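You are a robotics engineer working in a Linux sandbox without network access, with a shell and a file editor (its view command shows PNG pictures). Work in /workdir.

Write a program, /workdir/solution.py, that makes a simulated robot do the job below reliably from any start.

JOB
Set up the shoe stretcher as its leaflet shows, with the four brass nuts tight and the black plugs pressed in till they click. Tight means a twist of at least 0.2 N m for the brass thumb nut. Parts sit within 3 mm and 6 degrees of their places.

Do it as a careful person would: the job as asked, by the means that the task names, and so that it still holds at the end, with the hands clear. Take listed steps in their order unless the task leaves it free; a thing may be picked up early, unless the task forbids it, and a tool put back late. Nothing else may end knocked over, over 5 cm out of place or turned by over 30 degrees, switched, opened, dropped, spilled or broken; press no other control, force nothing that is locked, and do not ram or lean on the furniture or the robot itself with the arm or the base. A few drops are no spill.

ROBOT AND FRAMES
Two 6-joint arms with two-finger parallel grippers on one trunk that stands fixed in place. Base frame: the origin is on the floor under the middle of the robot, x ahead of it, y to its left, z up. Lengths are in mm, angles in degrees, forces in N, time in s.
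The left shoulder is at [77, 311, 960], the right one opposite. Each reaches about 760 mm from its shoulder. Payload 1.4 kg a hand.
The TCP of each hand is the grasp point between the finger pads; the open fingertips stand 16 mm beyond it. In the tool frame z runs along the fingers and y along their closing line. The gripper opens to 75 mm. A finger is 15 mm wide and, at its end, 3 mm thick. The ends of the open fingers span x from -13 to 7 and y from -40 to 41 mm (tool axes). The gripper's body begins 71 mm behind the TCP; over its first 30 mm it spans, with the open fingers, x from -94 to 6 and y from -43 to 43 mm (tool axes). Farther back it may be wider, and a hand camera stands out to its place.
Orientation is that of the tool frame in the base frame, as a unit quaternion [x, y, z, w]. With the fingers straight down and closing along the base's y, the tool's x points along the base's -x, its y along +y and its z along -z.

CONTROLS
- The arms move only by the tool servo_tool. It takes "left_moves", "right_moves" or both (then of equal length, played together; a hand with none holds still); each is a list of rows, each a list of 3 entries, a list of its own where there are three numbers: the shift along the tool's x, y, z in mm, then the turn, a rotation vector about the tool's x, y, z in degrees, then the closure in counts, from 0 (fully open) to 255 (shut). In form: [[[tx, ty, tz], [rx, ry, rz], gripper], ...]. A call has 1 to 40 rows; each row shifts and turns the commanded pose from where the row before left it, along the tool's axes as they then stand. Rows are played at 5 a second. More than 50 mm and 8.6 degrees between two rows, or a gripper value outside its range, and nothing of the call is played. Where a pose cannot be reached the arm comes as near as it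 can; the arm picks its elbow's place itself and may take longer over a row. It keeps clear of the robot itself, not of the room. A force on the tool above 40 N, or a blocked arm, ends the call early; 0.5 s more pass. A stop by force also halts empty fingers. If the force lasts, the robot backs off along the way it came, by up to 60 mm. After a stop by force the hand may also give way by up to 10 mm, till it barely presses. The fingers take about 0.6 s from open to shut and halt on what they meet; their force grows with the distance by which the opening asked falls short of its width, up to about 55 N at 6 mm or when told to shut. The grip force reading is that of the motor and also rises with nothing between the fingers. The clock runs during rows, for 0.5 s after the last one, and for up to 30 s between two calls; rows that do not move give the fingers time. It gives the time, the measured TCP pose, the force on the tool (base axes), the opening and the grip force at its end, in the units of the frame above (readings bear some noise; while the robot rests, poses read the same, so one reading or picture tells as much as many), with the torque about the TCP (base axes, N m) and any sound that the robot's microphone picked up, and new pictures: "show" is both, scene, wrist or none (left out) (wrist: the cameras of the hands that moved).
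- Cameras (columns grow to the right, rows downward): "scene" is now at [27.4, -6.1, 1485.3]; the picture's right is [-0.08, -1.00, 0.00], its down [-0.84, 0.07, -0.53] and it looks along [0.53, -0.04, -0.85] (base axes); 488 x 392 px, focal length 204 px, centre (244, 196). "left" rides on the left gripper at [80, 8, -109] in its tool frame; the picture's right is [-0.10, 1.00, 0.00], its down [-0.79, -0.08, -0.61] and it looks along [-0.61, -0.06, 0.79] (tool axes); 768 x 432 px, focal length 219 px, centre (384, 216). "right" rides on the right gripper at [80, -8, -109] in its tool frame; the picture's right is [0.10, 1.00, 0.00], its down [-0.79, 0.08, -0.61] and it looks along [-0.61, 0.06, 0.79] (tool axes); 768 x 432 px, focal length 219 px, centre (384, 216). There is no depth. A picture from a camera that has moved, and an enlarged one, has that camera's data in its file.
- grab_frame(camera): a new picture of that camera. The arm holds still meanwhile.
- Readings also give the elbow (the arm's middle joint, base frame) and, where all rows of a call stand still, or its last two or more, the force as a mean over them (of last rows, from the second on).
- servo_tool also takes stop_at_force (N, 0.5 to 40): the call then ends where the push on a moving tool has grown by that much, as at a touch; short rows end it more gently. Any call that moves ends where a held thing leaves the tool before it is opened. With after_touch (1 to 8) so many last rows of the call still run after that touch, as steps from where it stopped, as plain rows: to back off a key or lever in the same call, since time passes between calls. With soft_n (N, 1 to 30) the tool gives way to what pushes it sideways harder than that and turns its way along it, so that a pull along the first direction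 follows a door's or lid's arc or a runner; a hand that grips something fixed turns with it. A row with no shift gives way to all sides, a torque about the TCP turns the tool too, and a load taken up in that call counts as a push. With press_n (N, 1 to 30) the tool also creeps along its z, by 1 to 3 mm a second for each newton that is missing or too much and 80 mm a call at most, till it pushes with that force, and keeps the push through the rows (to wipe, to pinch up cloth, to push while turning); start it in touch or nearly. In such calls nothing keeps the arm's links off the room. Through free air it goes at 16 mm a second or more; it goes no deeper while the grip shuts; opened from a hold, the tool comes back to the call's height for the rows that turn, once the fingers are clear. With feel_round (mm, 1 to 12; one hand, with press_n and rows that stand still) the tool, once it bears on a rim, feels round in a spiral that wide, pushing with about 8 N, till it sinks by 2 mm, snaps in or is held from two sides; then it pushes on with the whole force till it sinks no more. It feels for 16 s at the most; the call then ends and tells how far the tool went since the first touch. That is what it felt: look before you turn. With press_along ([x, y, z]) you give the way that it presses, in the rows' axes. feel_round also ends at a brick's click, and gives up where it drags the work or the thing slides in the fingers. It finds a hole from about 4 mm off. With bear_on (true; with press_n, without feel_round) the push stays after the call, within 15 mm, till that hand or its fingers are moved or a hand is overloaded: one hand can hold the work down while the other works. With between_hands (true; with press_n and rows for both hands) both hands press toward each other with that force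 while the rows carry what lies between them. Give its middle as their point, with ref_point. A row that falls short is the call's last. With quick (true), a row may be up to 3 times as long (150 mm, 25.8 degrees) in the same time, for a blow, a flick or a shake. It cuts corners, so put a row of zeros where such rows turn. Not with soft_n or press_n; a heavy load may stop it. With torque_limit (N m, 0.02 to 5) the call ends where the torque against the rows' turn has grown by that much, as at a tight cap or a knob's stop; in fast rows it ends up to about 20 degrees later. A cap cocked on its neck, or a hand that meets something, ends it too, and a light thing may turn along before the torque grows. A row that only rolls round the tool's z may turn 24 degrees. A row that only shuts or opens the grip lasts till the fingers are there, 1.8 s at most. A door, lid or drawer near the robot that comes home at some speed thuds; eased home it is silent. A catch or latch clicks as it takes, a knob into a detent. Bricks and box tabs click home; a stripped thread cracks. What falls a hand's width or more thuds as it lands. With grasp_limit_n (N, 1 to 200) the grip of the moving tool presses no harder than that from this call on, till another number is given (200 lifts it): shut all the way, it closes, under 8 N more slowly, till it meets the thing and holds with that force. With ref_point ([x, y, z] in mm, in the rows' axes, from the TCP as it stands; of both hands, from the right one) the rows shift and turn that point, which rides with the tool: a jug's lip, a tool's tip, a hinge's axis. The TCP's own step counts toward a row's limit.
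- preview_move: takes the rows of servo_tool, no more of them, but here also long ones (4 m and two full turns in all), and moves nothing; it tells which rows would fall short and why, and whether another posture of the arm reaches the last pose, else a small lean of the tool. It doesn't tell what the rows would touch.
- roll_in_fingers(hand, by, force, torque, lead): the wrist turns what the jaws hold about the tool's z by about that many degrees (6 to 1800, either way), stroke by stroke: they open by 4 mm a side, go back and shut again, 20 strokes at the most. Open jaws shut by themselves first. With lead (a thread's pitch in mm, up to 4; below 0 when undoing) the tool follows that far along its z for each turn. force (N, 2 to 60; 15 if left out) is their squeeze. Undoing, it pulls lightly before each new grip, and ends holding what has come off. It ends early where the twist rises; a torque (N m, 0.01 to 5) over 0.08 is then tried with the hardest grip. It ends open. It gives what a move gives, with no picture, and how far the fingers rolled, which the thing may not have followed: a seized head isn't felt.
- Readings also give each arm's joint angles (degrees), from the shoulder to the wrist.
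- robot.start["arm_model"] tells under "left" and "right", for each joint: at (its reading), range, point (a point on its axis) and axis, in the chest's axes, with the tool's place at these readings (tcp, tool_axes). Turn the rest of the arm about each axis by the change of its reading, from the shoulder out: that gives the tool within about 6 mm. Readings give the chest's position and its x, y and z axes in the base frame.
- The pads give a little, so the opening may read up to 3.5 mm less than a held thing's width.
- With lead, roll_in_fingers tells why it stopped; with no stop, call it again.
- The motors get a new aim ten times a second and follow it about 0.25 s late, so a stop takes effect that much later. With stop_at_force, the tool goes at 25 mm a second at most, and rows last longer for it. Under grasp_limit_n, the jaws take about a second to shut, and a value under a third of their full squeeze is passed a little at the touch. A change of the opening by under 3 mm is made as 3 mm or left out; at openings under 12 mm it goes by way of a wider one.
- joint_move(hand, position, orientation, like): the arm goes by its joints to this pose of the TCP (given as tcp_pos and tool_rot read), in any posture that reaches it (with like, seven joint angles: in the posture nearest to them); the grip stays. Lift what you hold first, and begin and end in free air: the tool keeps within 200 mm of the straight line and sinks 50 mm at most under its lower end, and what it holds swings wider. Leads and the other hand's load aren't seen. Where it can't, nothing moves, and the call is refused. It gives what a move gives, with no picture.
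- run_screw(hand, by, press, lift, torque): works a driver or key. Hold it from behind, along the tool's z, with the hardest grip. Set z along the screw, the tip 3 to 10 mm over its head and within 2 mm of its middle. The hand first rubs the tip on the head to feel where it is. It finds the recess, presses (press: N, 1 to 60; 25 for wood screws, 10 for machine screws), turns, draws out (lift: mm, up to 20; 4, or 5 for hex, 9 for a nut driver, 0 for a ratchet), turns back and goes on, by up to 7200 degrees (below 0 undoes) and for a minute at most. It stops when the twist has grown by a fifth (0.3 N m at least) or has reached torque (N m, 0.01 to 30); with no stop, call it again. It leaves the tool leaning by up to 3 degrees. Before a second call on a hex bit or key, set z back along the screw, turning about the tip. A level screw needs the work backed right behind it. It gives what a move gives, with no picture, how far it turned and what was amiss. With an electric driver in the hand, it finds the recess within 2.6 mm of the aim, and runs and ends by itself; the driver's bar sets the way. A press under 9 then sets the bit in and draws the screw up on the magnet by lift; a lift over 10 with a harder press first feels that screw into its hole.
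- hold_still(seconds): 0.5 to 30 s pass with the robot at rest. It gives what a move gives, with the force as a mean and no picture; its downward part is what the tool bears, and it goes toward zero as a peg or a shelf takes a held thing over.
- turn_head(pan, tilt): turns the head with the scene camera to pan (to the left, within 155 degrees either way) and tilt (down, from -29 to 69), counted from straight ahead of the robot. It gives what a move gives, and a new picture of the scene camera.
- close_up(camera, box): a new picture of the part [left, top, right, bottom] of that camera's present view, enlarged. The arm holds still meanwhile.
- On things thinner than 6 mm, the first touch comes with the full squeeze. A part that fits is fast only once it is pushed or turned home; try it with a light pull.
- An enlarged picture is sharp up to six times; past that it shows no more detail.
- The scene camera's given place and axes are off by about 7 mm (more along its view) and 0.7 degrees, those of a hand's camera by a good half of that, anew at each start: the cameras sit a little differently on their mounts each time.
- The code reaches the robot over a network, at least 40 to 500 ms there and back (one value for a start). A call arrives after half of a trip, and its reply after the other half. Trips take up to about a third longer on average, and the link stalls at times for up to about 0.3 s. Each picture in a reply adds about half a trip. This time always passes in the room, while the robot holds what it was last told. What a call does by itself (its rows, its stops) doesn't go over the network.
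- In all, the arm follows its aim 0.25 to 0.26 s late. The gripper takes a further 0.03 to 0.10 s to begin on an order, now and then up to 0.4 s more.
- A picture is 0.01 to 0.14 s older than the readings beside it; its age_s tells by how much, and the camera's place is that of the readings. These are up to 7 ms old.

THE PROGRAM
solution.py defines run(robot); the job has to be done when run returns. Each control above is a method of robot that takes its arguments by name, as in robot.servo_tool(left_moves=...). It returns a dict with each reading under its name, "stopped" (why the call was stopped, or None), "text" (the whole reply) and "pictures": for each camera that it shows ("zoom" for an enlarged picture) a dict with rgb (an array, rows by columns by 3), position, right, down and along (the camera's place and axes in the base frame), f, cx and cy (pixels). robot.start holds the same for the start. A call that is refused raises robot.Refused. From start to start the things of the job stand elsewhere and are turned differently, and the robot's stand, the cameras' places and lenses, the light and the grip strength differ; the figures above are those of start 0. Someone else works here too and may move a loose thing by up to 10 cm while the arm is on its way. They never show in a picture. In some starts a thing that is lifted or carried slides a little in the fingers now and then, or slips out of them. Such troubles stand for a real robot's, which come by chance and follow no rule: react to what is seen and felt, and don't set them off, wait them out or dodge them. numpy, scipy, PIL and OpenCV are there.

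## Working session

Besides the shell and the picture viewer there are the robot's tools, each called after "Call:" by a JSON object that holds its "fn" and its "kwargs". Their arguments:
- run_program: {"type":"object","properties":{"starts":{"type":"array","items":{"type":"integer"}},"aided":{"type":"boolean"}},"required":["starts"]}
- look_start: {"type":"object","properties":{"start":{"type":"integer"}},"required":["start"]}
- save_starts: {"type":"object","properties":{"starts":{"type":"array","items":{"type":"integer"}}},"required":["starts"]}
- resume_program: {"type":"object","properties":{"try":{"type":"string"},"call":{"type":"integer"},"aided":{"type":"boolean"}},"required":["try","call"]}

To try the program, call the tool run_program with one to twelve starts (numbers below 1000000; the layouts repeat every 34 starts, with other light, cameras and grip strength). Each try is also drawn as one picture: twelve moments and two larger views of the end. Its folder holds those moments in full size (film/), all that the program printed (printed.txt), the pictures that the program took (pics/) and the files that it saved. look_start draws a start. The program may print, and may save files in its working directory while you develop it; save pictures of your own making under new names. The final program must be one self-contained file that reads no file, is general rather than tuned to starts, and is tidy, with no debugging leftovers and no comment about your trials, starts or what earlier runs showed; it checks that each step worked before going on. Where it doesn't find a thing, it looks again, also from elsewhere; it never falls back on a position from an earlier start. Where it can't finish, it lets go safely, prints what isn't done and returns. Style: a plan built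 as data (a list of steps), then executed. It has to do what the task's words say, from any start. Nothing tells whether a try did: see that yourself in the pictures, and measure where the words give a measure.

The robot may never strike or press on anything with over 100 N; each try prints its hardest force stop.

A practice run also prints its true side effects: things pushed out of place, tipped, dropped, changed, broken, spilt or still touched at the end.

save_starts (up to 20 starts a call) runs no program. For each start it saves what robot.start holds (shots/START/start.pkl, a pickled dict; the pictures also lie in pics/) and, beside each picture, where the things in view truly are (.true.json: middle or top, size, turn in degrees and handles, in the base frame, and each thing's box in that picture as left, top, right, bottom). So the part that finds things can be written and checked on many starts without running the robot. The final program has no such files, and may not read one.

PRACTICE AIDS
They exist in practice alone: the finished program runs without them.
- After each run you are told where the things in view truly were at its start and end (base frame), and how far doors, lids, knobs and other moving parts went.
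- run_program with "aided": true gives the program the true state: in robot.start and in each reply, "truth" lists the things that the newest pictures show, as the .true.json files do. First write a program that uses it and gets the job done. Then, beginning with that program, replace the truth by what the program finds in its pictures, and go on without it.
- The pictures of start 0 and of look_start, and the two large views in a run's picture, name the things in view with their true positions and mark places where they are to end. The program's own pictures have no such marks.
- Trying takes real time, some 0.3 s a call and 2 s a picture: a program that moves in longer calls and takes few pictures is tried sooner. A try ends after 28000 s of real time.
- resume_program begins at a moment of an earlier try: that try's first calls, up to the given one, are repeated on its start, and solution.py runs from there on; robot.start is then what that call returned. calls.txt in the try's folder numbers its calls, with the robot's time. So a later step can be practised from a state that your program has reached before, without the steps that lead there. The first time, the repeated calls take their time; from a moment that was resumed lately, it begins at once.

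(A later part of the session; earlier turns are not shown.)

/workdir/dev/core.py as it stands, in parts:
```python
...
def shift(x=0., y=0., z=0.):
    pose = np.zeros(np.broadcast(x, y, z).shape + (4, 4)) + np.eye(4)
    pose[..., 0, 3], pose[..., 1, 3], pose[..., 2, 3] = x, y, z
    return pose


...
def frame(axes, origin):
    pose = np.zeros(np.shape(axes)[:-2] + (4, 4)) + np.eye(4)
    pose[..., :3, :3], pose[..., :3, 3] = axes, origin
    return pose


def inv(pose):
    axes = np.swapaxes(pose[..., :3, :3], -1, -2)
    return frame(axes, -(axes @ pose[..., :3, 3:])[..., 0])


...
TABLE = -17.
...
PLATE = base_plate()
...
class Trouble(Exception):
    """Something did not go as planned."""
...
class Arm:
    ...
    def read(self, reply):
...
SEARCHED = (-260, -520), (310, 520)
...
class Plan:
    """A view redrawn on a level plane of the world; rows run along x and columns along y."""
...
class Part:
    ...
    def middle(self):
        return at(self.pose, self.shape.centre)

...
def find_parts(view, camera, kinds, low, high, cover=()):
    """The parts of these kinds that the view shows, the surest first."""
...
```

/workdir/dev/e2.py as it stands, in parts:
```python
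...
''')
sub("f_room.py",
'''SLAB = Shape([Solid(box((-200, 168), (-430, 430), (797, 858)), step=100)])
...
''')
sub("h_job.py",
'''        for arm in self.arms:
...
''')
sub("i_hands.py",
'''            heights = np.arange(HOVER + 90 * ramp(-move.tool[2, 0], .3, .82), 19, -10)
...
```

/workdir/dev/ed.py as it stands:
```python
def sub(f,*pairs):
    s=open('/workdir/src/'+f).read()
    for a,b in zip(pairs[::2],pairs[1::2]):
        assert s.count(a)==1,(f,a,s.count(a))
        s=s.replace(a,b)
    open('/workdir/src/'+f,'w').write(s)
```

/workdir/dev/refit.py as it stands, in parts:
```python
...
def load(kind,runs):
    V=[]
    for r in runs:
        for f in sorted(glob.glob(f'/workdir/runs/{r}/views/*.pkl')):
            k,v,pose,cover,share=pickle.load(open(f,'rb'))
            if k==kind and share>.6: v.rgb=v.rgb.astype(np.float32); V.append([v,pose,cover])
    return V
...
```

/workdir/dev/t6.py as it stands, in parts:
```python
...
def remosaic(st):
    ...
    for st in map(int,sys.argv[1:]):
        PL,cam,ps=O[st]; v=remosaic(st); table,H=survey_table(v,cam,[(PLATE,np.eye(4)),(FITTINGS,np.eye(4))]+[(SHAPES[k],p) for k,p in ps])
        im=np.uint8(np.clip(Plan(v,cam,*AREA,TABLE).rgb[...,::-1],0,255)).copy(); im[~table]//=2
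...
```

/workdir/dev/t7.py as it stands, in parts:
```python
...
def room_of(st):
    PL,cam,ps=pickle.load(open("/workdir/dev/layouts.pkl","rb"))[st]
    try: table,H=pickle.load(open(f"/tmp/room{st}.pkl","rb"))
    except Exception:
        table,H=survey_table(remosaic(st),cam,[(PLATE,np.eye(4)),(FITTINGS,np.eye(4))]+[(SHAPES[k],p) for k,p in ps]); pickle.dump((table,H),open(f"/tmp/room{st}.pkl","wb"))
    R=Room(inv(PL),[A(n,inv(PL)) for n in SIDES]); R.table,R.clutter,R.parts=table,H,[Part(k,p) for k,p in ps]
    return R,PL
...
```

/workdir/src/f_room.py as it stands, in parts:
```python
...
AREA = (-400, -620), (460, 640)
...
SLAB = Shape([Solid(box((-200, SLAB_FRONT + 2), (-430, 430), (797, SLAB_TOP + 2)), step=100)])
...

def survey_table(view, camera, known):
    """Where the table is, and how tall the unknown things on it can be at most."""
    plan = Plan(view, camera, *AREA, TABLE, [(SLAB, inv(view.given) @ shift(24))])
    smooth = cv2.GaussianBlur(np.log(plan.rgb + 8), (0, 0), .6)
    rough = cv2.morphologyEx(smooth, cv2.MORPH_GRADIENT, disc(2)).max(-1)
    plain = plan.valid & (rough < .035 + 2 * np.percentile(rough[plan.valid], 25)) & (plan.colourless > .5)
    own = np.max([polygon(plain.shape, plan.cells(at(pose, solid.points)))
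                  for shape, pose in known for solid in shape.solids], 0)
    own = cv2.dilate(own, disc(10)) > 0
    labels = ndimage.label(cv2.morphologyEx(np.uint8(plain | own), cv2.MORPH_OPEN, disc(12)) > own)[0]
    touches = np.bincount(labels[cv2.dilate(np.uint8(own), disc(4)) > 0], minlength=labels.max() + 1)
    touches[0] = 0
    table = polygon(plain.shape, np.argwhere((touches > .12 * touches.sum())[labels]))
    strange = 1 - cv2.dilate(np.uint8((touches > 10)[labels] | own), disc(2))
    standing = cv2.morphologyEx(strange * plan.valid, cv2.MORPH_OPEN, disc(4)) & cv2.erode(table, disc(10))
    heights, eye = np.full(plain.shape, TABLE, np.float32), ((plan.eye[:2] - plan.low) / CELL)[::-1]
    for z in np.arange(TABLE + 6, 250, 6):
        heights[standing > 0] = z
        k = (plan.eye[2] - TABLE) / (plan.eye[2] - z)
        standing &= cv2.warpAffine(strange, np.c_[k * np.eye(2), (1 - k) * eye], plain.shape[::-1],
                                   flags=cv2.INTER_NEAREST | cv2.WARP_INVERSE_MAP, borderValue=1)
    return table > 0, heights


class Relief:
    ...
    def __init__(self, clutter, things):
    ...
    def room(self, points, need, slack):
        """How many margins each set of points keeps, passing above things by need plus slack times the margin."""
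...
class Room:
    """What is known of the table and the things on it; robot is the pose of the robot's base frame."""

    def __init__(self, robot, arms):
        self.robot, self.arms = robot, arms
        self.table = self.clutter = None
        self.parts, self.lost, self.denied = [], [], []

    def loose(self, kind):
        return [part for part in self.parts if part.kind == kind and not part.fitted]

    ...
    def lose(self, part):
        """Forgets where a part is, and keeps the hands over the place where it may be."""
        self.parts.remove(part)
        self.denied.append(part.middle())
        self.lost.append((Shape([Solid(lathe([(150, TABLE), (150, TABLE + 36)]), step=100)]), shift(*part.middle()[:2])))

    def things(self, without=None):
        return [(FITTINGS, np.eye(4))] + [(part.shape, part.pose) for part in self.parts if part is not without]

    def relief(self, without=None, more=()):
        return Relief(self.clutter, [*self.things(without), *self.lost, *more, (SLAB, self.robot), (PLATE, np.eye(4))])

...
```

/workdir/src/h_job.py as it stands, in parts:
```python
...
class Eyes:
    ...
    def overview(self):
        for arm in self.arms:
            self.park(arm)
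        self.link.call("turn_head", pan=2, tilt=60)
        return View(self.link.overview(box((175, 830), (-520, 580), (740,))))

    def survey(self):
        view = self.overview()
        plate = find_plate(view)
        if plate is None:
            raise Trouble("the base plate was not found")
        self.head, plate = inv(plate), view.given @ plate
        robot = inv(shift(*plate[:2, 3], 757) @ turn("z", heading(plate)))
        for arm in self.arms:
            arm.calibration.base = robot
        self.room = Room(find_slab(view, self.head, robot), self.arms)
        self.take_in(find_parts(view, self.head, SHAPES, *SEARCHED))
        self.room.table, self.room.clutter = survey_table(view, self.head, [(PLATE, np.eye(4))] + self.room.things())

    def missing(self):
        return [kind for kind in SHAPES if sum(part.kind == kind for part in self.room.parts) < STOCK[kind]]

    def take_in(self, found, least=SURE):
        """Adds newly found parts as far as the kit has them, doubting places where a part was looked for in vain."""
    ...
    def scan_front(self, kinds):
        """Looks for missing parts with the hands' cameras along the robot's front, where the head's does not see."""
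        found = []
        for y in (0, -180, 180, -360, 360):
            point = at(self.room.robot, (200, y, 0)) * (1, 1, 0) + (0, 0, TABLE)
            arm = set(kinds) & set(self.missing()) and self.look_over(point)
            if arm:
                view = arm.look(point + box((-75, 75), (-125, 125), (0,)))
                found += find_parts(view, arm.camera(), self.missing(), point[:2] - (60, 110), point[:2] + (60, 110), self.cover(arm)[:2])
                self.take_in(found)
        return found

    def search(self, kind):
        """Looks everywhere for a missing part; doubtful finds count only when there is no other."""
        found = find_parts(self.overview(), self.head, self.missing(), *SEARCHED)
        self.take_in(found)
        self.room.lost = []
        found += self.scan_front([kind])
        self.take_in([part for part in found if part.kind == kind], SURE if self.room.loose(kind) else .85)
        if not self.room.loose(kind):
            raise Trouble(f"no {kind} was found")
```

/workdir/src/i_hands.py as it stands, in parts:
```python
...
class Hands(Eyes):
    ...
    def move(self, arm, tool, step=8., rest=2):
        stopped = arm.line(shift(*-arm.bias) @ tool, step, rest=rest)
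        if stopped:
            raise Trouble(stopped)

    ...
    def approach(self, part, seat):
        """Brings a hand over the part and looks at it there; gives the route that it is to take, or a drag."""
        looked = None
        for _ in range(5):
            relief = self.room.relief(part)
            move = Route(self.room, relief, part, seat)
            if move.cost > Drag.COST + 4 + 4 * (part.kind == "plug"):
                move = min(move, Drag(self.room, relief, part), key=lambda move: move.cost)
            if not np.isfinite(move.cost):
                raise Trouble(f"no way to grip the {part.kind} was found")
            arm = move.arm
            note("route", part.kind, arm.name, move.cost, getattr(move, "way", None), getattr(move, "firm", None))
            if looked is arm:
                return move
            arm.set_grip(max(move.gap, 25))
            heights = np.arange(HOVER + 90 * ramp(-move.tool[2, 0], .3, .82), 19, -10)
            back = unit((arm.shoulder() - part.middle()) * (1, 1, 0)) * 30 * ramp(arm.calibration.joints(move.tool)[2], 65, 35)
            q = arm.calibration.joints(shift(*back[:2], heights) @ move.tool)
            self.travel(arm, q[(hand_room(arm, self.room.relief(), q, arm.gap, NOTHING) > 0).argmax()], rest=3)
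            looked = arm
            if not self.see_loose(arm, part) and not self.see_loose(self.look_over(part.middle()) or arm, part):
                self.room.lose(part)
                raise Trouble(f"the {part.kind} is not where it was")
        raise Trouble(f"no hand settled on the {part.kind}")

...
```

```bash
cd /workdir/dev; cat > t13.py <<'E'
from t6 import *
O=pickle.load(open("/workdir/dev/layouts.pkl","rb"))
for st in map(int,sys.argv[1:]):
    PL,cam,ps=O[st]; v=remosaic(st); t=time.time()
    parts=find_parts(v,cam,["spare bar","wedge","plug"],*SEARCHED)
    print(st,"%.0fs"%(time.time()-t),*[(k,[(round(float(p.merit),2),*p.middle()[:2].round().astype(int).tolist()) for p in parts if p.kind==k][:STOCK[k]+2]) for k in ("spare bar","wedge","plug")],sep="\n   ")
    ps=[x for x in ps if x[0]!="spare bar"]+[(p.kind,p.pose) for p in parts if p.kind=="spare bar" and p.merit>SURE][:2]
    pickle.dump(ps,open(f"/tmp/ps{st}.pkl","wb"))
E
(python3 t13.py 0 1 2 3 4 5 6 7 8 9 > /tmp/a.txt &) ; python3 t13.py 10 11 12 13 14 15 16 17 18 19 > /tmp/b.txt; sleep 5; cat /tmp/a.txt /tmp/b.txt
```

```text
0
   3s
   ('spare bar', [(1.99, -85, 353), (1.99, -85, -353), (0.92, 172, 197), (0.74, 232, -81)])
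   ('wedge', [(1.97, 179, 367), (1.71, -43, -265), (0.79, -123, -329), (0.77, -136, 343)])
   ('plug', [(1.9, -187, -393), (1.89, -200, -268), (1.51, -7, 421), (1.45, -192, 288), (1.1, -99, 475), (1.02, -247, -219)])
1
   3s
   ('spare bar', [(2.0, -85, -353), (1.99, -85, 353), (0.83, 200, -87), (0.62, -21, -446)])
   ('wedge', [(1.82, 238, -248), (1.78, -50, 247), (0.71, -136, -342), (0.66, 140, 314)])
   ('plug', [(1.89, 164, 331), (1.86, -122, -303), (1.86, -182, 119), (1.78, 269, -405), (1.22, -99, 473), (0.84, -250, -235)])
2
   3s
   ('spare bar', [(2.0, -85, 353), (1.95, -85, -353), (0.61, 300, 127), (0.57, -255, 436)])
   ('wedge', [(1.78, -122, 291), (1.76, -128, -403), (0.85, -119, -328)])
   ('plug', [(1.91, -12, -361), (1.91, 55, 322), (1.9, -37, -413), (1.82, 252, 294), (1.07, -97, 473), (0.6, -266, 485)])
3
   3s
   ('spare bar', [(1.99, -85, 353), (1.98, -85, -353), (0.99, 206, -150), (0.82, 199, -117)])
   ('wedge', [(1.58, -173, 305), (1.39, -180, -349), (0.96, 292, 140), (0.76, -121, -328)])
   ('plug', [(1.92, -95, 421), (1.91, 13, -307), (1.9, 218, 450), (1.87, 266, -317), (1.12, -97, 474), (0.9, -214, 522)])
4
   3s
   ('spare bar', [(2.0, -85, -352), (2.0, -85, 353), (0.8, 176, -196), (0.75, 230, -137)])
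   ('wedge', [(1.95, 115, -353), (1.88, 185, 359), (0.77, -71, -330), (0.63, -76, 326)])
   ('plug', [(1.91, 131, 435), (1.91, -12, -412), (1.89, 115, 380), (1.87, -168, 0), (1.27, -104, 477), (0.84, -243, -265)])
5
   2s
   ('spare bar', [(1.99, -85, 353), (1.97, -85, -353), (0.99, -257, -191), (0.67, -254, -157)])
   ('wedge', [(1.83, 88, 378), (1.81, 231, -239), (0.77, -125, -328), (0.67, -95, -379)])
   ('plug', [(1.89, -182, 314), (1.86, 97, 320), (1.84, -168, -373), (1.53, -88, -403), (1.11, -97, 474)])
6
   2s
   ('spare bar', [(2.0, -85, -353), (2.0, -85, 353), (0.55, -260, 407)])
   ('wedge', [(1.9, 280, 232), (1.72, -163, -160), (0.8, -133, -339), (0.63, -72, -329)])
   ('plug', [(1.9, 71, -349), (1.89, -165, -318), (1.76, -160, 78), (1.41, -163, 395), (1.15, -100, 472), (0.56, -237, 436)])
7
   3s
   ('spare bar', [(1.97, -85, -353), (1.97, -85, 353), (0.73, 207, -58), (0.62, -213, 421)])
   ('wedge', [(1.93, 232, -291), (1.92, -1, 421), (0.99, 285, -10), (0.83, -68, -328)])
   ('plug', [(1.91, 33, -376), (1.9, -129, 418), (1.89, -61, -412), (1.87, 235, 367), (1.09, -96, 475), (0.87, -215, 518)])
8
   3s
   ('spare bar', [(2.0, -85, -353), (1.82, -85, 353), (0.81, -167, 61), (0.66, 261, 147)])
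   ('wedge', [(1.82, -117, 274), (1.77, -59, -161), (0.73, -135, -339), (0.65, -263, -179)])
   ('plug', [(1.91, -188, -223), (1.87, -188, 86), (1.87, 182, 261), (1.79, 14, -391), (1.11, -97, 474), (1.02, -247, -197)])
9
   2s
   ('spare bar', [(1.96, -85, 353), (1.93, -85, -353), (0.46, 240, 183)])
   ('wedge', [(1.97, 114, -384), (1.85, -124, 407), (0.76, -72, -328), (0.71, -119, -328)])
   ('plug', [(1.91, -172, 274), (1.9, -3, -378), (1.89, -125, -407), (1.46, -24, 407), (1.12, -97, 474), (0.93, -247, -219)])
10
   2s
   ('spare bar', [(2.0, -85, -353), (2.0, -85, 353), (0.79, 196, -176), (0.41, 310, 193)])
   ('wedge', [(1.86, 220, 220), (1.8, -181, -343), (1.01, 294, -140), (0.62, 63, 300)])
   ('plug', [(1.89, 89, 319), (1.89, -96, 399), (1.88, -66, -294), (1.59, 253, -363), (1.1, -96, 475), (0.9, -244, -247)])
11
   3s
   ('spare bar', [(1.98, -85, -353), (1.85, -85, 353), (0.82, -65, -308), (0.67, 218, -22)])
   ('wedge', [(1.92, -203, -336), (1.83, -150, 399), (0.63, -119, -327), (0.58, 236, -195)])
   ('plug', [(1.91, 172, -218), (1.91, -8, 325), (1.9, 76, 344), (1.9, 257, -214), (1.14, -98, 473), (0.95, -246, -176)])
12
   2s
   ('spare bar', [(2.0, -85, 353), (2.0, -85, -353), (0.59, 283, 266)])
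   ('wedge', [(1.86, 232, 404), (1.85, 16, -361), (0.7, -135, -339), (0.64, -76, -329)])
   ('plug', [(1.9, 200, -392), (1.9, -30, 285), (1.72, -87, 134), (1.55, -162, 50), (1.2, -97, 473), (0.91, -251, -239)])
13
   3s
   ('spare bar', [(2.0, -85, 353), (1.99, -85, -353), (0.92, -147, -353), (0.62, 290, 187)])
   ('wedge', [(1.96, 59, 339), (1.83, -51, -196)])
   ('plug', [(1.9, -191, -314), (1.89, -163, 240), (1.86, -175, 110), (1.82, 261, -310), (1.08, -96, 478), (0.82, -249, -254)])
14
   3s
   ('spare bar', [(2.0, -85, 353), (1.98, -85, -353), (0.6, 286, 254), (0.5, -225, 363)])
   ('wedge', [(1.78, -65, 176), (1.67, -114, -296), (0.99, -184, 459), (0.82, -121, -330)])
   ('plug', [(1.91, 109, -328), (1.88, 142, 410), (1.87, -160, 281), (1.85, -47, -307), (1.17, -100, 481), (0.85, -217, 471)])
15
   2s
   ('spare bar', [(1.89, -85, -352), (1.79, -85, 353), (0.87, -32, -340), (0.69, 208, -127)])
   ('wedge', [(1.79, -183, -364), (1.71, -192, 246), (0.72, -120, -327), (0.51, -140, -256)])
   ('plug', [(1.91, -135, -280), (1.9, 35, 317), (1.89, -115, 235), (1.88, -196, -125), (1.09, -98, 473), (1.01, -244, -175)])
16
   2s
   ('spare bar', [(2.0, -85, -353), (2.0, -85, 353), (0.7, 266, -129), (0.6, -232, -157)])
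   ('wedge', [(1.94, 23, 353), (1.74, 115, -324), (0.86, 288, 169), (0.82, -123, -330)])
   ('plug', [(1.92, -191, -354), (1.91, -151, 301), (1.9, -167, 74), (1.8, 117, -410), (1.14, -101, 481), (0.54, -235, 437)])
17
   2s
   ('spare bar', [(1.96, -85, -353), (1.79, -85, 353), (0.8, 225, -203), (0.56, -246, -408)])
   ('wedge', [(1.85, -169, 433), (1.79, 13, -347), (0.8, -69, -327), (0.67, -116, -327)])
   ('plug', [(1.9, -172, -322), (1.89, -159, -405), (1.89, -148, 152), (1.87, 68, 345), (1.32, -97, 474)])
18
   3s
   ('spare bar', [(2.0, -85, -353), (2.0, -85, 353), (0.95, 228, -125), (0.67, 39, -451)])
   ('wedge', [(1.88, 236, 322), (1.79, 45, -325), (0.75, -85, -330), (0.68, 205, -140)])
   ('plug', [(1.91, -174, -390), (1.91, -58, 271), (1.88, -182, -286), (1.87, 113, 388), (1.14, -104, 475), (0.55, -235, 389)])
19
   2s
   ('spare bar', [(1.98, -85, -353), (1.85, -85, 353), (0.82, 267, -94), (0.81, -66, -308)])
   ('wedge', [(1.85, -155, 416), (1.84, 48, -320)])
   ('plug', [(1.92, 36, -393), (1.91, -178, 10), (1.89, -193, 249), (1.86, -148, 306), (1.15, -101, 472)])
```

```bash
cd /workdir/dev; cat > e4.py <<'E'
from ed import sub
sub("f_room.py",'''def survey_table(view, camera, known):
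    """Where the table is, and how tall the unknown things on it can be at most."""
    plan = Plan(view, camera, *AREA, TABLE, [(SLAB, inv(view.given) @ shift(24))])
''','''def table_plan(view, camera):
    return Plan(view, camera, *AREA, TABLE, [(SLAB, inv(view.given) @ shift(24))])


def survey_table(plan, known):
    """Where the table is, and how tall the unknown things on it can be at most."""
''',
'''    def relief(self, without=None''','''    def survey(self):
        self.table, self.clutter = survey_table(self.plan, [(PLATE, np.eye(4))] + self.things())

    def relief(self, without=None''',
'''    def __init__(self, robot, arms):
        self.robot, self.arms = robot, arms''','''    def __init__(self, robot, arms, plan):
        self.robot, self.arms, self.plan = robot, arms, plan''',
'''robot is the pose of the robot's base frame."""''','''robot is the pose of the robot's base frame, plan the newest overview."""''')
sub("h_job.py",'''self.head, robot), self.arms)''','''self.head, robot), self.arms, table_plan(view, self.head))''',
'''        self.room.table, self.room.clutter = survey_table(view, self.head, [(PLATE, np.eye(4))] + self.room.things())
''','''        self.room.survey()
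''',
'''                self.take_in(found)
        return found
''','''                self.take_in(found)
        self.room.survey()
        return found
''',
'''        found = find_parts(self.overview(), self.head, self.missing(), *SEARCHED)
        self.take_in(found)
        self.room.lost = []
''','''        view = self.overview()
        found = find_parts(view, self.head, self.missing(), *SEARCHED)
        self.take_in(found)
        self.room.plan, self.room.lost = table_plan(view, self.head), []
        self.room.survey()
''',
'''        if not self.room.loose(kind):
            raise Trouble(f"no {kind} was found")''','''        self.room.survey()
        if not self.room.loose(kind):
            raise Trouble(f"no {kind} was found")''')
sub("i_hands.py",'''            if not np.isfinite(move.cost):
                raise''','''            if not np.isfinite(move.cost):
                self.room.lose(part)
                raise''')
E
python3 e4.py; cd ..; python3 build.py; cd dev
sed -i 's/survey_table(remosaic(st),cam,/survey_table(table_plan(remosaic(st),cam),/; s/R=Room(inv(PL),\[A(n,inv(PL)) for n in SIDES\])/R=Room(inv(PL),[A(n,inv(PL)) for n in SIDES],None)/' t7.py
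sed -i 's/survey_table(v,cam,/survey_table(table_plan(v,cam),/' t6.py
python3 - <<'E'
import pickle
O=pickle.load(open("layouts.pkl","rb"))
for st in O: O[st]=(*O[st][:2],pickle.load(open(f"/tmp/ps{st}.pkl","rb")))
pickle.dump(O,open("layouts.pkl","wb"))
E
rm /tmp/room*.pkl; (python3 t7.py 0 1 2 3 4 5 6 7 8 9 > /tmp/a.txt &) ; python3 t7.py 10 11 12 13 14 15 16 17 18 19 > /tmp/b.txt; sleep 20; cat /tmp/a.txt /tmp/b.txt
```

```text
0 9s
1 9s w:13@760,-218,172 [drag 16 right [-97. -26.] tilt 62 q[   5.   82.   44.   -8.   68. -102.] then 5] p:inf@789,-377,44 [drag 20 right [-97.  26.] tilt 66 q[ -8.  87.  42. -16.  97.  93.] then 9] ib:12@733,-295,112
2 9s
3 8s <nut 3->14>
4 9s ib:12@743,-284,-108
5 10s
6 13s p:18@262,109,-58 [drag 23 left [ -6. -24.] tilt 38 q[  57.   48.  102.   67.  101. -104.] then 11]
7 12s hr:15@284,140,-7 [drag 10 right [-6. 24.] tilt 15 q[61. 57. 67. 40. 90.  1.] then 1] <nut 2->inf> <nut 3->inf> <nut 2->6> hb:inf@192,226,92 [drag 11 left [45.  0.] tilt 15 q[ 10.  14. 144.  33.  80.  39.] then 1]
8 10s ib:21@745,-440,145 [drag 14 right [-43.  12.] tilt 66 q[-14.  84.  48. -19.  91.  90.] then 6]
9 8s
10 9s p:11@726,-286,-50
11 9s
12 9s w:14@754,435,-18 [drag 24 left [-18. -18.] tilt 58 q[-10.  83.  39.  -0. 107. 101.] then 11] ib:15@756,-268,-104 [drag 16 right [-190.    0.] tilt 62 q[  2.  81.  49. -14.  98.  94.] then 4]
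13 9s p:inf@787,-276,162 [drag 16 right [-70.   0.] tilt 66 q[  2.  84.  46. -18.  78. -96.] then 7]
14 7s hr:12@207,191,-107
15 9s hr:17@398,91,3 [drag 10 left [ 6. 24.] tilt 15 q[ 31.  39. 102.  23.  90.  -0.] then 1] ib:11@739,-394,94
16 10s p:13@257,104,-119
17 11s hb:12@680,243,106
18 9s
19 10s
```

```bash
cd /workdir; cat > dev/sm.py <<'E'
"""summary of runs: python3 sm.py 051"""
import glob,sys,re
for d in sorted(glob.glob(f"/workdir/runs/{sys.argv[1]}_start*"),key=lambda d:int(d.split("start")[1])):
    try: L=open(d+"/notes.txt").read().split("\n")
    except Exception: print(d,"no notes"); continue
    steps=[l for l in L if " STEP " in l]; print("==",d.split("/")[-1],steps[-1][:110] if steps else "")
    last=None;n=0
    for l in L:
        if "TROUBLE" in l or "   ! " in l and "twist" not in l and "torque" not in l:
            k=l.split(" ",1)[1]
            if k==last: n+=1; continue
            if n: print("      x",n); n=0
            last=k; print("   ",l[:170].replace("TROUBLE ",""))
    if n: print("      x",n)
E
```

```text
(no output)
```

Call:
{"fn": "run_program", "kwargs": {"starts": [1,3,6,7,12,13,14,15]}}

```text
start 1: the program ran to its end; ended at 661 s after 336 calls; force stops 0; side effects: none; picture: runs/051_start1/film.png
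truly, at the start (base frame, mm): left outer toe half middle [597.0, 266.0, 753.0], turned -98.0 degrees; left inner toe half middle [592.0, 188.0, 753.0], turned -83.0 degrees; spreader wedge middle [473.0, 276.0, 753.0], turned 43.0 degrees; instep block middle [355.0, 452.0, 750.0], turned -5.0 degrees; heel riser middle [335.0, -16.0, 746.0], turned 180.0 degrees; heel block middle [357.0, 216.0, 757.0], turned -16.0 degrees; right outer toe half middle [515.0, -236.0, 753.0], turned -83.0 degrees; right inner toe half middle [601.0, -128.0, 753.0], turned -100.0 degrees; spreader wedge middle [761.0, -217.0, 753.0], turned 83.0 degrees; instep block middle [733.0, -294.0, 750.0], turned 24.0 degrees; heel riser middle [454.0, -134.0, 746.0], turned -161.0 degrees; heel block middle [572.0, -361.0, 757.0], turned -3.0 degrees; pressure plug middle [342.0, 149.0, 749.0], turned 177.0 degrees; pressure plug middle [687.0, 360.0, 749.0], turned 82.0 degrees; brass thumb nut middle [387.0, 304.0, 747.0], turned -24.0 degrees; brass thumb nut middle [469.0, 169.0, 747.0], turned 61.0 degrees
truly, at the end (base frame, mm): left outer toe half middle [597.0, 266.0, 753.0], turned -98.0 degrees; left inner toe half middle [592.0, 188.0, 753.0], turned -83.0 degrees; spreader wedge middle [526.0, 97.0, 771.0], turned -90.0 degrees; instep block middle [355.0, 452.0, 750.0], turned -5.0 degrees; heel riser middle [426.0, -36.0, 764.0], turned -90.0 degrees; heel block middle [357.0, 216.0, 757.0], turned -16.0 degrees; right outer toe half middle [515.0, -236.0, 753.0], turned -83.0 degrees; right inner toe half middle [601.0, -128.0, 753.0], turned -100.0 degrees; spreader wedge middle [761.0, -217.0, 753.0], turned 83.0 degrees; instep block middle [733.0, -294.0, 750.0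], turned 24.0 degrees; heel riser middle [425.0, 96.0, 764.0], turned -90.0 degrees; heel block middle [572.0, -361.0, 757.0], turned -3.0 degrees; pressure plug middle [342.0, 149.0, 749.0], turned 177.0 degrees; brass thumb nut middle [387.0, 304.0, 747.0], turned -24.0 degrees; brass thumb nut middle [469.0, 169.0, 747.0], turned 61.0 degrees; pressure plug middle [403.0, -272.0, 749.0], turned 151.0 degrees
fit the spreader wedge (right stretcher): no way to grip the wedge was found
fit the spreader wedge (right stretcher): no way to grip the wedge was found
fit the spreader wedge (right stretcher): no way to grip the wedge was found
fit the spreader wedge (right stretcher): no way to grip the wedge was found
fit the spreader wedge (right stretcher): the wedge is not where it was
fit the spreader wedge (right stretcher): the wedge is not where it was
fit the spreader wedge (right stretcher): no wedge was found
fit the spreader wedge (right stretcher): the wedge is not where it was
fit the spreader wedge (right stretcher): the wedge is not where it was
fit the spreader wedge (right stretcher): no wedge was found
FAILED 7 fit the spreader wedge (right stretcher)

start 3: the program ran to its end; ended at 433 s after 219 calls; force stops 0; side effects: none; picture: runs/051_start3/film.png
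truly, at the start (base frame, mm): left outer toe half middle [462.0, 230.0, 753.0], turned -97.0 degrees; left inner toe half middle [440.0, 148.0, 753.0], turned -88.0 degrees; spreader wedge middle [201.0, 284.0, 753.0], turned -59.0 degrees; instep block middle [393.0, 369.0, 750.0], turned -4.0 degrees; heel riser middle [201.0, 176.0, 746.0], turned -146.0 degrees; heel block middle [310.0, 243.0, 757.0], turned 59.0 degrees; right outer toe half middle [443.0, -274.0, 753.0], turned -92.0 degrees; right inner toe half middle [448.0, -208.0, 753.0], turned -90.0 degrees; spreader wedge middle [194.0, -368.0, 753.0], turned -72.0 degrees; instep block middle [403.0, -389.0, 750.0], turned -74.0 degrees; heel riser middle [267.0, -192.0, 746.0], turned 31.0 degrees; heel block middle [245.0, -292.0, 757.0], turned -92.0 degrees; pressure plug middle [279.0, 400.0, 749.0], turned 119.0 degrees; pressure plug middle [591.0, 429.0, 749.0], turned 96.0 degrees; brass thumb nut middle [199.0, -69.0, 747.0], turned 143.0 degrees; brass thumb nut middle [499.0, 298.0, 747.0], turned -44.0 degrees
truly, at the end (base frame, mm): left outer toe half middle [462.0, 230.0, 753.0], turned -97.0 degrees; left inner toe half middle [440.0, 148.0, 753.0], turned -88.0 degrees; spreader wedge middle [201.0, 284.0, 753.0], turned -59.0 degrees; instep block middle [393.0, 369.0, 750.0], turned -4.0 degrees; heel riser middle [201.0, 176.0, 746.0], turned -146.0 degrees; heel block middle [310.0, 243.0, 757.0], turned 59.0 degrees; right outer toe half middle [443.0, -274.0, 753.0], turned -92.0 degrees; right inner toe half middle [448.0, -208.0, 753.0], turned -90.0 degrees; spreader wedge middle [194.0, -368.0, 753.0], turned -72.0 degrees; instep block middle [403.0, -389.0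, 750.0], turned -74.0 degrees; heel riser middle [276.0, 46.0, 764.0], turned -88.0 degrees; heel block middle [245.0, -292.0, 757.0], turned -92.0 degrees; pressure plug middle [279.0, 400.0, 749.0], turned 119.0 degrees; pressure plug middle [591.0, 429.0, 749.0], turned 96.0 degrees; brass thumb nut middle [199.0, -69.0, 747.0], turned 143.0 degrees; brass thumb nut middle [499.0, 298.0, 747.0], turned -44.0 degrees
fit the heel riser (right stretcher): the arm did not get to its place
fit the heel riser (right stretcher): the arm did not get to its place
fit the heel riser (right stretcher): the arm did not get to its place
fit the heel riser (right stretcher): the arm did not get to its place
fit the heel riser (right stretcher): the arm did not get to its place
fit the heel riser (right stretcher): the arm did not get to its place
fit the heel riser (right stretcher): the arm did not get to its place
fit the heel riser (right stretcher): the arm did not get to its place
fit the heel riser (right stretcher): the arm did not get to its place
fit the heel riser (right stretcher): the arm did not get to its place
FAILED 5 fit the heel riser (right stretcher)

start 6: the program ran to its end; ended at 1444 s after 681 calls; force stops 0; side effects: none; picture: runs/051_start6/film.png
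truly, at the start (base frame, mm): left outer toe half middle [509.0, 317.0, 753.0], turned -98.0 degrees; left inner toe half middle [529.0, 210.0, 753.0], turned -108.0 degrees; spreader wedge middle [703.0, 261.0, 753.0], turned 46.0 degrees; instep block middle [583.0, 426.0, 750.0], turned 147.0 degrees; heel riser middle [348.0, 219.0, 746.0], turned -108.0 degrees; heel block middle [352.0, 311.0, 757.0], turned -106.0 degrees; right outer toe half middle [483.0, -227.0, 753.0], turned -91.0 degrees; right inner toe half middle [492.0, -128.0, 753.0], turned -95.0 degrees; spreader wedge middle [262.0, -129.0, 753.0], turned 32.0 degrees; instep block middle [574.0, -346.0, 750.0], turned -139.0 degrees; heel riser middle [353.0, -138.0, 746.0], turned -77.0 degrees; heel block middle [348.0, -233.0, 757.0], turned -92.0 degrees; pressure plug middle [263.0, 423.0, 749.0], turned -1.0 degrees; pressure plug middle [264.0, 108.0, 749.0], turned 120.0 degrees; brass thumb nut middle [262.0, 167.0, 747.0], turned 129.0 degrees; brass thumb nut middle [260.0, 51.0, 747.0], turned -170.0 degrees
truly, at the end (base frame, mm): left outer toe half middle [478.0, 121.0, 771.0], turned -90.0 degrees; left inner toe half middle [481.0, 73.0, 771.0], turned -90.0 degrees; spreader wedge middle [425.0, -35.0, 771.0], turned -90.0 degrees; instep block middle [583.0, 426.0, 750.0], turned 147.0 degrees; heel riser middle [326.0, 96.0, 764.0], turned -89.0 degrees; heel block middle [352.0, 311.0, 757.0], turned -106.0 degrees; right outer toe half middle [478.0, -60.0, 771.0], turned -90.0 degrees; right inner toe half middle [480.0, -13.0, 771.0], turned -90.0 degrees; spreader wedge middle [425.0, 96.0, 771.0], turned -90.0 degrees; instep block middle [574.0, -346.0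, 750.0], turned -139.0 degrees; heel riser middle [326.0, -35.0, 764.0], turned -90.0 degrees; heel block middle [348.0, -233.0, 757.0], turned -92.0 degrees; pressure plug middle [480.0, 125.0, 786.0], turned 119.0 degrees; pressure plug middle [264.0, 108.0, 749.0], turned 120.0 degrees; brass thumb nut middle [262.0, 167.0, 747.0], turned 129.0 degrees; brass thumb nut middle [260.0, 51.0, 747.0], turned -170.0 degrees
fit the spreader wedge (right stretcher): the wedge was missed
stand a plug in the outer toe half (right stretcher): no way to grip the plug was found
stand a plug in the outer toe half (right stretcher): no way to grip the plug was found
stand a plug in the outer toe half (right stretcher): no way to grip the plug was found
stand a plug in the outer toe half (right stretcher): the plug is not where it was
stand a plug in the outer toe half (right stretcher): no way to grip the plug was found
stand a plug in the outer toe half (right stretcher): the plug is not where it was
stand a plug in the outer toe half (right stretcher): no plug was found
stand a plug in the outer toe half (right stretcher): no plug was found
stand a plug in the outer toe half (right stretcher): no plug was found
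stand a plug in the outer toe half (right stretcher): no plug was found
FAILED 18 stand a plug in the outer toe half (right stretcher)

start 7: the program ran to its end; ended at 1253 s after 672 calls; force stops 0; side effects: none; picture: runs/051_start7/film.png
truly, at the start (base frame, mm): left outer toe half middle [448.0, 246.0, 753.0], turned -103.0 degrees; left inner toe half middle [442.0, 140.0, 753.0], turned -94.0 degrees; spreader wedge middle [373.0, 400.0, 753.0], turned -6.0 degrees; instep block middle [484.0, 376.0, 750.0], turned -162.0 degrees; heel riser middle [286.0, 141.0, 746.0], turned -97.0 degrees; heel block middle [194.0, 226.0, 757.0], turned 2.0 degrees; right outer toe half middle [446.0, -263.0, 753.0], turned -99.0 degrees; right inner toe half middle [444.0, -177.0, 753.0], turned -82.0 degrees; spreader wedge middle [606.0, -311.0, 753.0], turned -27.0 degrees; instep block middle [512.0, -376.0, 750.0], turned -83.0 degrees; heel riser middle [295.0, -188.0, 746.0], turned -91.0 degrees; heel block middle [311.0, -308.0, 757.0], turned -84.0 degrees; pressure plug middle [608.0, 346.0, 749.0], turned 42.0 degrees; pressure plug middle [245.0, 397.0, 749.0], turned -87.0 degrees; brass thumb nut middle [196.0, -115.0, 747.0], turned 177.0 degrees; brass thumb nut middle [189.0, 151.0, 747.0], turned 21.0 degrees
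truly, at the end (base frame, mm): left outer toe half middle [427.0, 71.0, 771.0], turned -90.0 degrees; left inner toe half middle [431.0, 22.0, 771.0], turned -90.0 degrees; spreader wedge middle [375.0, 47.0, 771.0], turned -90.0 degrees; instep block middle [484.0, 376.0, 750.0], turned -162.0 degrees; heel riser middle [276.0, -86.0, 764.0], turned -90.0 degrees; heel block middle [194.0, 226.0, 757.0], turned 2.0 degrees; right outer toe half middle [428.0, -111.0, 771.0], turned -91.0 degrees; right inner toe half middle [431.0, -62.0, 771.0], turned -90.0 degrees; spreader wedge middle [375.0, -87.0, 771.0], turned -90.0 degrees; instep block middle [512.0, -376.0, 750.0], turned -83.0 degrees; heel riser middle [276.0, 46.0, 764.0], turned -90.0 degrees; heel block middle [311.0, -308.0, 757.0], turned -84.0 degrees; pressure plug middle [429.0, 75.0, 786.0], turned 105.0 degrees; brass thumb nut middle [196.0, -115.0, 747.0], turned 177.0 degrees; brass thumb nut middle [189.0, 151.0, 747.0], turned 21.0 degrees; pressure plug middle [439.0, -60.0, 786.0], turned -87.0 degrees
stand a plug in the outer toe half (right stretcher): stopped in row 11 (left hand): the held thing left the tool; the commanded pose is now the measured one
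stand a plug in the outer toe half (right stretcher): the plug is not where it was
stand a plug in the outer toe half (right stretcher): the plug is not where it was
stand a plug in the outer toe half (right stretcher): no way to grip the plug was found
stand a plug in the outer toe half (right stretcher): no plug was found
stand a plug in the outer toe half (right stretcher): no plug was found
stand a plug in the outer toe half (right stretcher): no plug was found
stand a plug in the outer toe half (right stretcher): no plug was found
stand a plug in the outer toe half (right stretcher): no way to grip the plug was found
stand a plug in the outer toe half (right stretcher): no plug was found
FAILED 18 stand a plug in the outer toe half (right stretcher)

start 12: the program ran to its end; ended at 1503 s after 763 calls; force stops 0; side effects: none; picture: runs/051_start12/film.png
truly, at the start (base frame, mm): left outer toe half middle [610.0, 278.0, 753.0], turned -70.0 degrees; left inner toe half middle [579.0, 186.0, 753.0], turned -88.0 degrees; spreader wedge middle [755.0, 434.0, 753.0], turned -108.0 degrees; instep block middle [673.0, 410.0, 750.0], turned -94.0 degrees; heel riser middle [349.0, 185.0, 746.0], turned 8.0 degrees; heel block middle [407.0, 298.0, 757.0], turned -95.0 degrees; right outer toe half middle [597.0, -205.0, 753.0], turned -90.0 degrees; right inner toe half middle [602.0, -123.0, 753.0], turned -99.0 degrees; spreader wedge middle [540.0, -330.0, 753.0], turned -155.0 degrees; instep block middle [755.0, -267.0, 750.0], turned 165.0 degrees; heel riser middle [423.0, -130.0, 746.0], turned -106.0 degrees; heel block middle [454.0, -232.0, 757.0], turned -91.0 degrees; pressure plug middle [437.0, 164.0, 749.0],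 turned -121.0 degrees; pressure plug middle [494.0, 314.0, 749.0], turned 58.0 degrees; brass thumb nut middle [330.0, 339.0, 747.0], turned 130.0 degrees; brass thumb nut middle [532.0, 424.0, 747.0], turned 14.0 degrees
truly, at the end (base frame, mm): left outer toe half middle [577.0, 121.0, 771.0], turned -90.0 degrees; left inner toe half middle [581.0, 73.0, 771.0], turned -90.0 degrees; spreader wedge middle [526.0, -36.0, 771.0], turned -90.0 degrees; instep block middle [673.0, 410.0, 750.0], turned -94.0 degrees; heel riser middle [425.0, 96.0, 764.0], turned -90.0 degrees; heel block middle [407.0, 298.0, 757.0], turned -95.0 degrees; right outer toe half middle [578.0, -60.0, 771.0], turned -90.0 degrees; right inner toe half middle [581.0, -12.0, 771.0], turned -90.0 degrees; spreader wedge middle [525.0, 96.0, 771.0], turned -89.0 degrees; instep block middle [755.0, -267.0, 750.0], turned 165.0 degrees; heel riser middle [425.0, -35.0, 764.0], turned -90.0 degrees; heel block middle [454.0, -232.0, 757.0], turned -91.0 degrees; pressure plug middle [580.0, 125.0, 786.0], turned 101.0 degrees; pressure plug middle [589.0, 70.0, 786.0], turned 125.0 degrees; brass thumb nut middle [330.0, 339.0, 747.0], turned 130.0 degrees; pressure plug middle [589.0, -9.0, 786.0], turned -117.0 degrees
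fit the heel riser (right stretcher): stopped in row 5 (right hand): the held thing left the tool; the commanded pose is now the measured one
fit the spreader wedge (left stretcher): stopped in row 7 (right hand): the held thing left the tool; the commanded pose is now the measured one
fit the spreader wedge (right stretcher): the wedge is not where it was
stand a plug in the outer toe half (right stretcher): the plug is not on its seat
stand a plug in the outer toe half (right stretcher): the plug is not where it was
stand a plug in the outer toe half (right stretcher): the plug is not where it was
stand a plug in the outer toe half (right stretcher): the plug is not where it was
stand a plug in the outer toe half (right stretcher): the plug is not where it was
stand a plug in the outer toe half (right stretcher): the plug is not where it was
stand a plug in the outer toe half (right stretcher): no plug was found
stand a plug in the outer toe half (right stretcher): no plug was found
stand a plug in the outer toe half (right stretcher): no plug was found
stand a plug in the outer toe half (right stretcher): no plug was found
FAILED 18 stand a plug in the outer toe half (right stretcher)

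start 13: the program ran to its end; ended at 2856 s after 1125 calls; force stops 0; side effects: none; picture: runs/051_start13/film.png
truly, at the start (base frame, mm): left outer toe half middle [594.0, 294.0, 753.0], turned -90.0 degrees; left inner toe half middle [588.0, 216.0, 753.0], turned -85.0 degrees; spreader wedge middle [583.0, 369.0, 753.0], turned -158.0 degrees; instep block middle [734.0, 395.0, 750.0], turned -56.0 degrees; heel riser middle [446.0, 212.0, 746.0], turned -93.0 degrees; heel block middle [448.0, 299.0, 757.0], turned -86.0 degrees; right outer toe half middle [583.0, -252.0, 753.0], turned -104.0 degrees; right inner toe half middle [600.0, -122.0, 753.0], turned -85.0 degrees; spreader wedge middle [474.0, -165.0, 753.0], turned 30.0 degrees; instep block middle [644.0, -355.0, 750.0], turned -15.0 degrees; heel riser middle [341.0, -104.0, 746.0], turned 90.0 degrees; heel block middle [349.0, -199.0, 757.0], turned -112.0 degrees; pressure plug middle [361.0, 269.0, 749.0], turned 94.0 degrees; pressure plug middle [349.0, 140.0, 749.0], turned -82.0 degrees; brass thumb nut middle [575.0, 451.0, 747.0], turned -31.0 degrees; brass thumb nut middle [345.0, 423.0, 747.0], turned -82.0 degrees
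truly, at the end (base frame, mm): left outer toe half middle [578.0, 120.0, 771.0], turned -90.0 degrees; left inner toe half middle [581.0, 72.0, 771.0], turned -90.0 degrees; instep block middle [530.0, 96.0, 794.0], turned -90.0 degrees; heel riser middle [425.0, 95.0, 764.0], turned -90.0 degrees; heel block middle [427.0, 96.0, 787.0], turned -91.0 degrees; right outer toe half middle [578.0, -61.0, 771.0], turned -90.0 degrees; right inner toe half middle [581.0, -13.0, 771.0], turned -90.0 degrees; instep block middle [530.0, -37.0, 794.0], turned -90.0 degrees; heel riser middle [426.0, -36.0, 764.0], turned -91.0 degrees; heel block middle [426.0, -36.0, 787.0], turned -91.0 degrees; brass thumb nut middle [416.0, -36.0, 811.0], turned -141.0 degrees; brass thumb nut middle [416.0, 96.0, 811.0], turned 124.0 degrees; brass thumb nut middle [516.0, -36.0, 811.0], turned 59.0 degrees; black cowl nut middle [424.0, 505.0, 747.0], turned -90.0 degrees; fan grille middle [424.0, 585.0, 749.0], turned -90.0 degrees; plug stand middle [439.0, 382.0, 748.0], turned -90.0 degrees
stand a plug in the outer toe half (right stretcher): the plug is not where it was
stand a plug in the outer toe half (right stretcher): the plug is not where it was
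stand a plug in the outer toe half (right stretcher): the plug is not where it was
stand a plug in the outer toe half (right stretcher): the plug is not where it was
stand a plug in the outer toe half (right stretcher): stopped in row 13 (right hand): the held thing left the tool; the commanded pose is now the measured one
slip a nut over the heel post (right stretcher): the nut is not where it was
DONE

start 14: the program ran to its end; ended at 2674 s after 1013 calls; force stops 0; side effects: none; picture: runs/051_start14/film.png
truly, at the start (base frame, mm): left outer toe half middle [451.0, 312.0, 753.0], turned -86.0 degrees; left inner toe half middle [420.0, 224.0, 753.0], turned -95.0 degrees; spreader wedge middle [309.0, 206.0, 753.0], turned 170.0 degrees; instep block middle [586.0, 373.0, 750.0], turned -81.0 degrees; heel riser middle [208.0, 192.0, 746.0], turned 162.0 degrees; heel block middle [313.0, 300.0, 757.0], turned -96.0 degrees; right outer toe half middle [444.0, -234.0, 753.0], turned -90.0 degrees; right inner toe half middle [442.0, -168.0, 753.0], turned -89.0 degrees; spreader wedge middle [260.0, -266.0, 753.0], turned -108.0 degrees; instep block middle [580.0, -323.0, 750.0], turned -3.0 degrees; heel riser middle [311.0, -165.0, 746.0], turned -11.0 degrees; heel block middle [214.0, -187.0, 757.0], turned -92.0 degrees; pressure plug middle [214.0, 310.0, 749.0], turned 118.0 degrees; pressure plug middle [515.0, 439.0, 749.0], turned 168.0 degrees; brass thumb nut middle [357.0, 453.0, 747.0], turned 36.0 degrees; brass thumb nut middle [202.0, 492.0, 747.0], turned 105.0 degrees
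truly, at the end (base frame, mm): left outer toe half middle [428.0, 121.0, 771.0], turned -90.0 degrees; left inner toe half middle [431.0, 73.0, 771.0], turned -90.0 degrees; spreader wedge middle [375.0, -36.0, 771.0], turned -91.0 degrees; instep block middle [379.0, 96.0, 794.0], turned -90.0 degrees; heel riser middle [276.0, -36.0, 764.0], turned -90.0 degrees; heel block middle [276.0, 96.0, 787.0], turned -90.0 degrees; right outer toe half middle [427.0, -61.0, 771.0], turned -90.0 degrees; right inner toe half middle [430.0, -12.0, 771.0], turned -90.0 degrees; instep block middle [380.0, -36.0, 794.0], turned -91.0 degrees; heel riser middle [277.0, 96.0, 764.0], turned -90.0 degrees; heel block middle [276.0, -36.0, 787.0], turned -90.0 degrees; pressure plug middle [430.0, -65.0, 786.0], turned -140.0 degrees; brass thumb nut middle [266.0, 96.0, 811.0], turned 88.0 degrees; brass thumb nut middle [266.0, -36.0, 811.0], turned -173.0 degrees; pressure plug middle [438.0, -10.0, 786.0], turned -57.0 degrees; brass thumb nut middle [366.0, 96.0, 811.0], turned 143.0 degrees
stand a plug in the inner toe half (right stretcher): the plug did not catch
DONE

start 15: the program ran to its end; ended at 1146 s after 352 calls; force stops 0; side effects: none; picture: runs/051_start15/film.png
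truly, at the start (base frame, mm): left outer toe half middle [531.0, 154.0, 753.0], turned -94.0 degrees; left inner toe half middle [530.0, 88.0, 753.0], turned -91.0 degrees; spreader wedge middle [282.0, 175.0, 753.0], turned 176.0 degrees; instep block middle [682.0, 224.0, 750.0], turned -54.0 degrees; heel riser middle [397.0, 91.0, 746.0], turned -87.0 degrees; heel block middle [283.0, 42.0, 757.0], turned -27.0 degrees; right outer toe half middle [588.0, -343.0, 753.0], turned -94.0 degrees; right inner toe half middle [538.0, -221.0, 753.0], turned -86.0 degrees; spreader wedge middle [291.0, -433.0, 753.0], turned 63.0 degrees; instep block middle [744.0, -390.0, 750.0], turned 6.0 degrees; heel riser middle [384.0, -250.0, 746.0], turned -122.0 degrees; heel block middle [410.0, -352.0, 757.0], turned -85.0 degrees; pressure plug middle [360.0, 164.0, 749.0], turned -177.0 degrees; pressure plug middle [509.0, 246.0, 749.0], turned 98.0 degrees; brass thumb nut middle [377.0, 216.0, 747.0], turned 104.0 degrees; brass thumb nut middle [311.0, 320.0, 747.0], turned 151.0 degrees
truly, at the end (base frame, mm): left outer toe half middle [531.0, 154.0, 753.0], turned -94.0 degrees; left inner toe half middle [530.0, 88.0, 753.0], turned -91.0 degrees; spreader wedge middle [475.0, -136.0, 771.0], turned -90.0 degrees; instep block middle [682.0, 224.0, 750.0], turned -54.0 degrees; heel riser middle [375.0, -137.0, 764.0], turned -90.0 degrees; heel block middle [283.0, 42.0, 757.0], turned -27.0 degrees; right outer toe half middle [588.0, -343.0, 753.0], turned -94.0 degrees; right inner toe half middle [538.0, -221.0, 753.0], turned -86.0 degrees; spreader wedge middle [476.0, -4.0, 771.0], turned -90.0 degrees; instep block middle [744.0, -390.0, 750.0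], turned 6.0 degrees; heel riser middle [375.0, -4.0, 764.0], turned -90.0 degrees; heel block middle [410.0, -352.0, 757.0], turned -85.0 degrees; pressure plug middle [509.0, 246.0, 749.0], turned 98.0 degrees; brass thumb nut middle [377.0, 216.0, 747.0], turned 104.0 degrees; brass thumb nut middle [311.0, 320.0, 747.0], turned 151.0 degrees; pressure plug middle [339.0, -349.0, 749.0], turned -129.0 degrees
fit the inner toe half (left stretcher): no hand settled on the left inner toe
fit the inner toe half (left stretcher): no hand settled on the left inner toe
fit the inner toe half (left stretcher): no hand settled on the left inner toe
fit the inner toe half (left stretcher): no hand settled on the left inner toe
fit the inner toe half (left stretcher): no hand settled on the left inner toe
fit the inner toe half (left stretcher): no hand settled on the left inner toe
fit the inner toe half (left stretcher): no hand settled on the left inner toe
fit the inner toe half (left stretcher): no hand settled on the left inner toe
fit the inner toe half (left stretcher): no hand settled on the left inner toe
fit the inner toe half (left stretcher): no hand settled on the left inner toe
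FAILED 8 fit the inner toe half (left stretcher)
```

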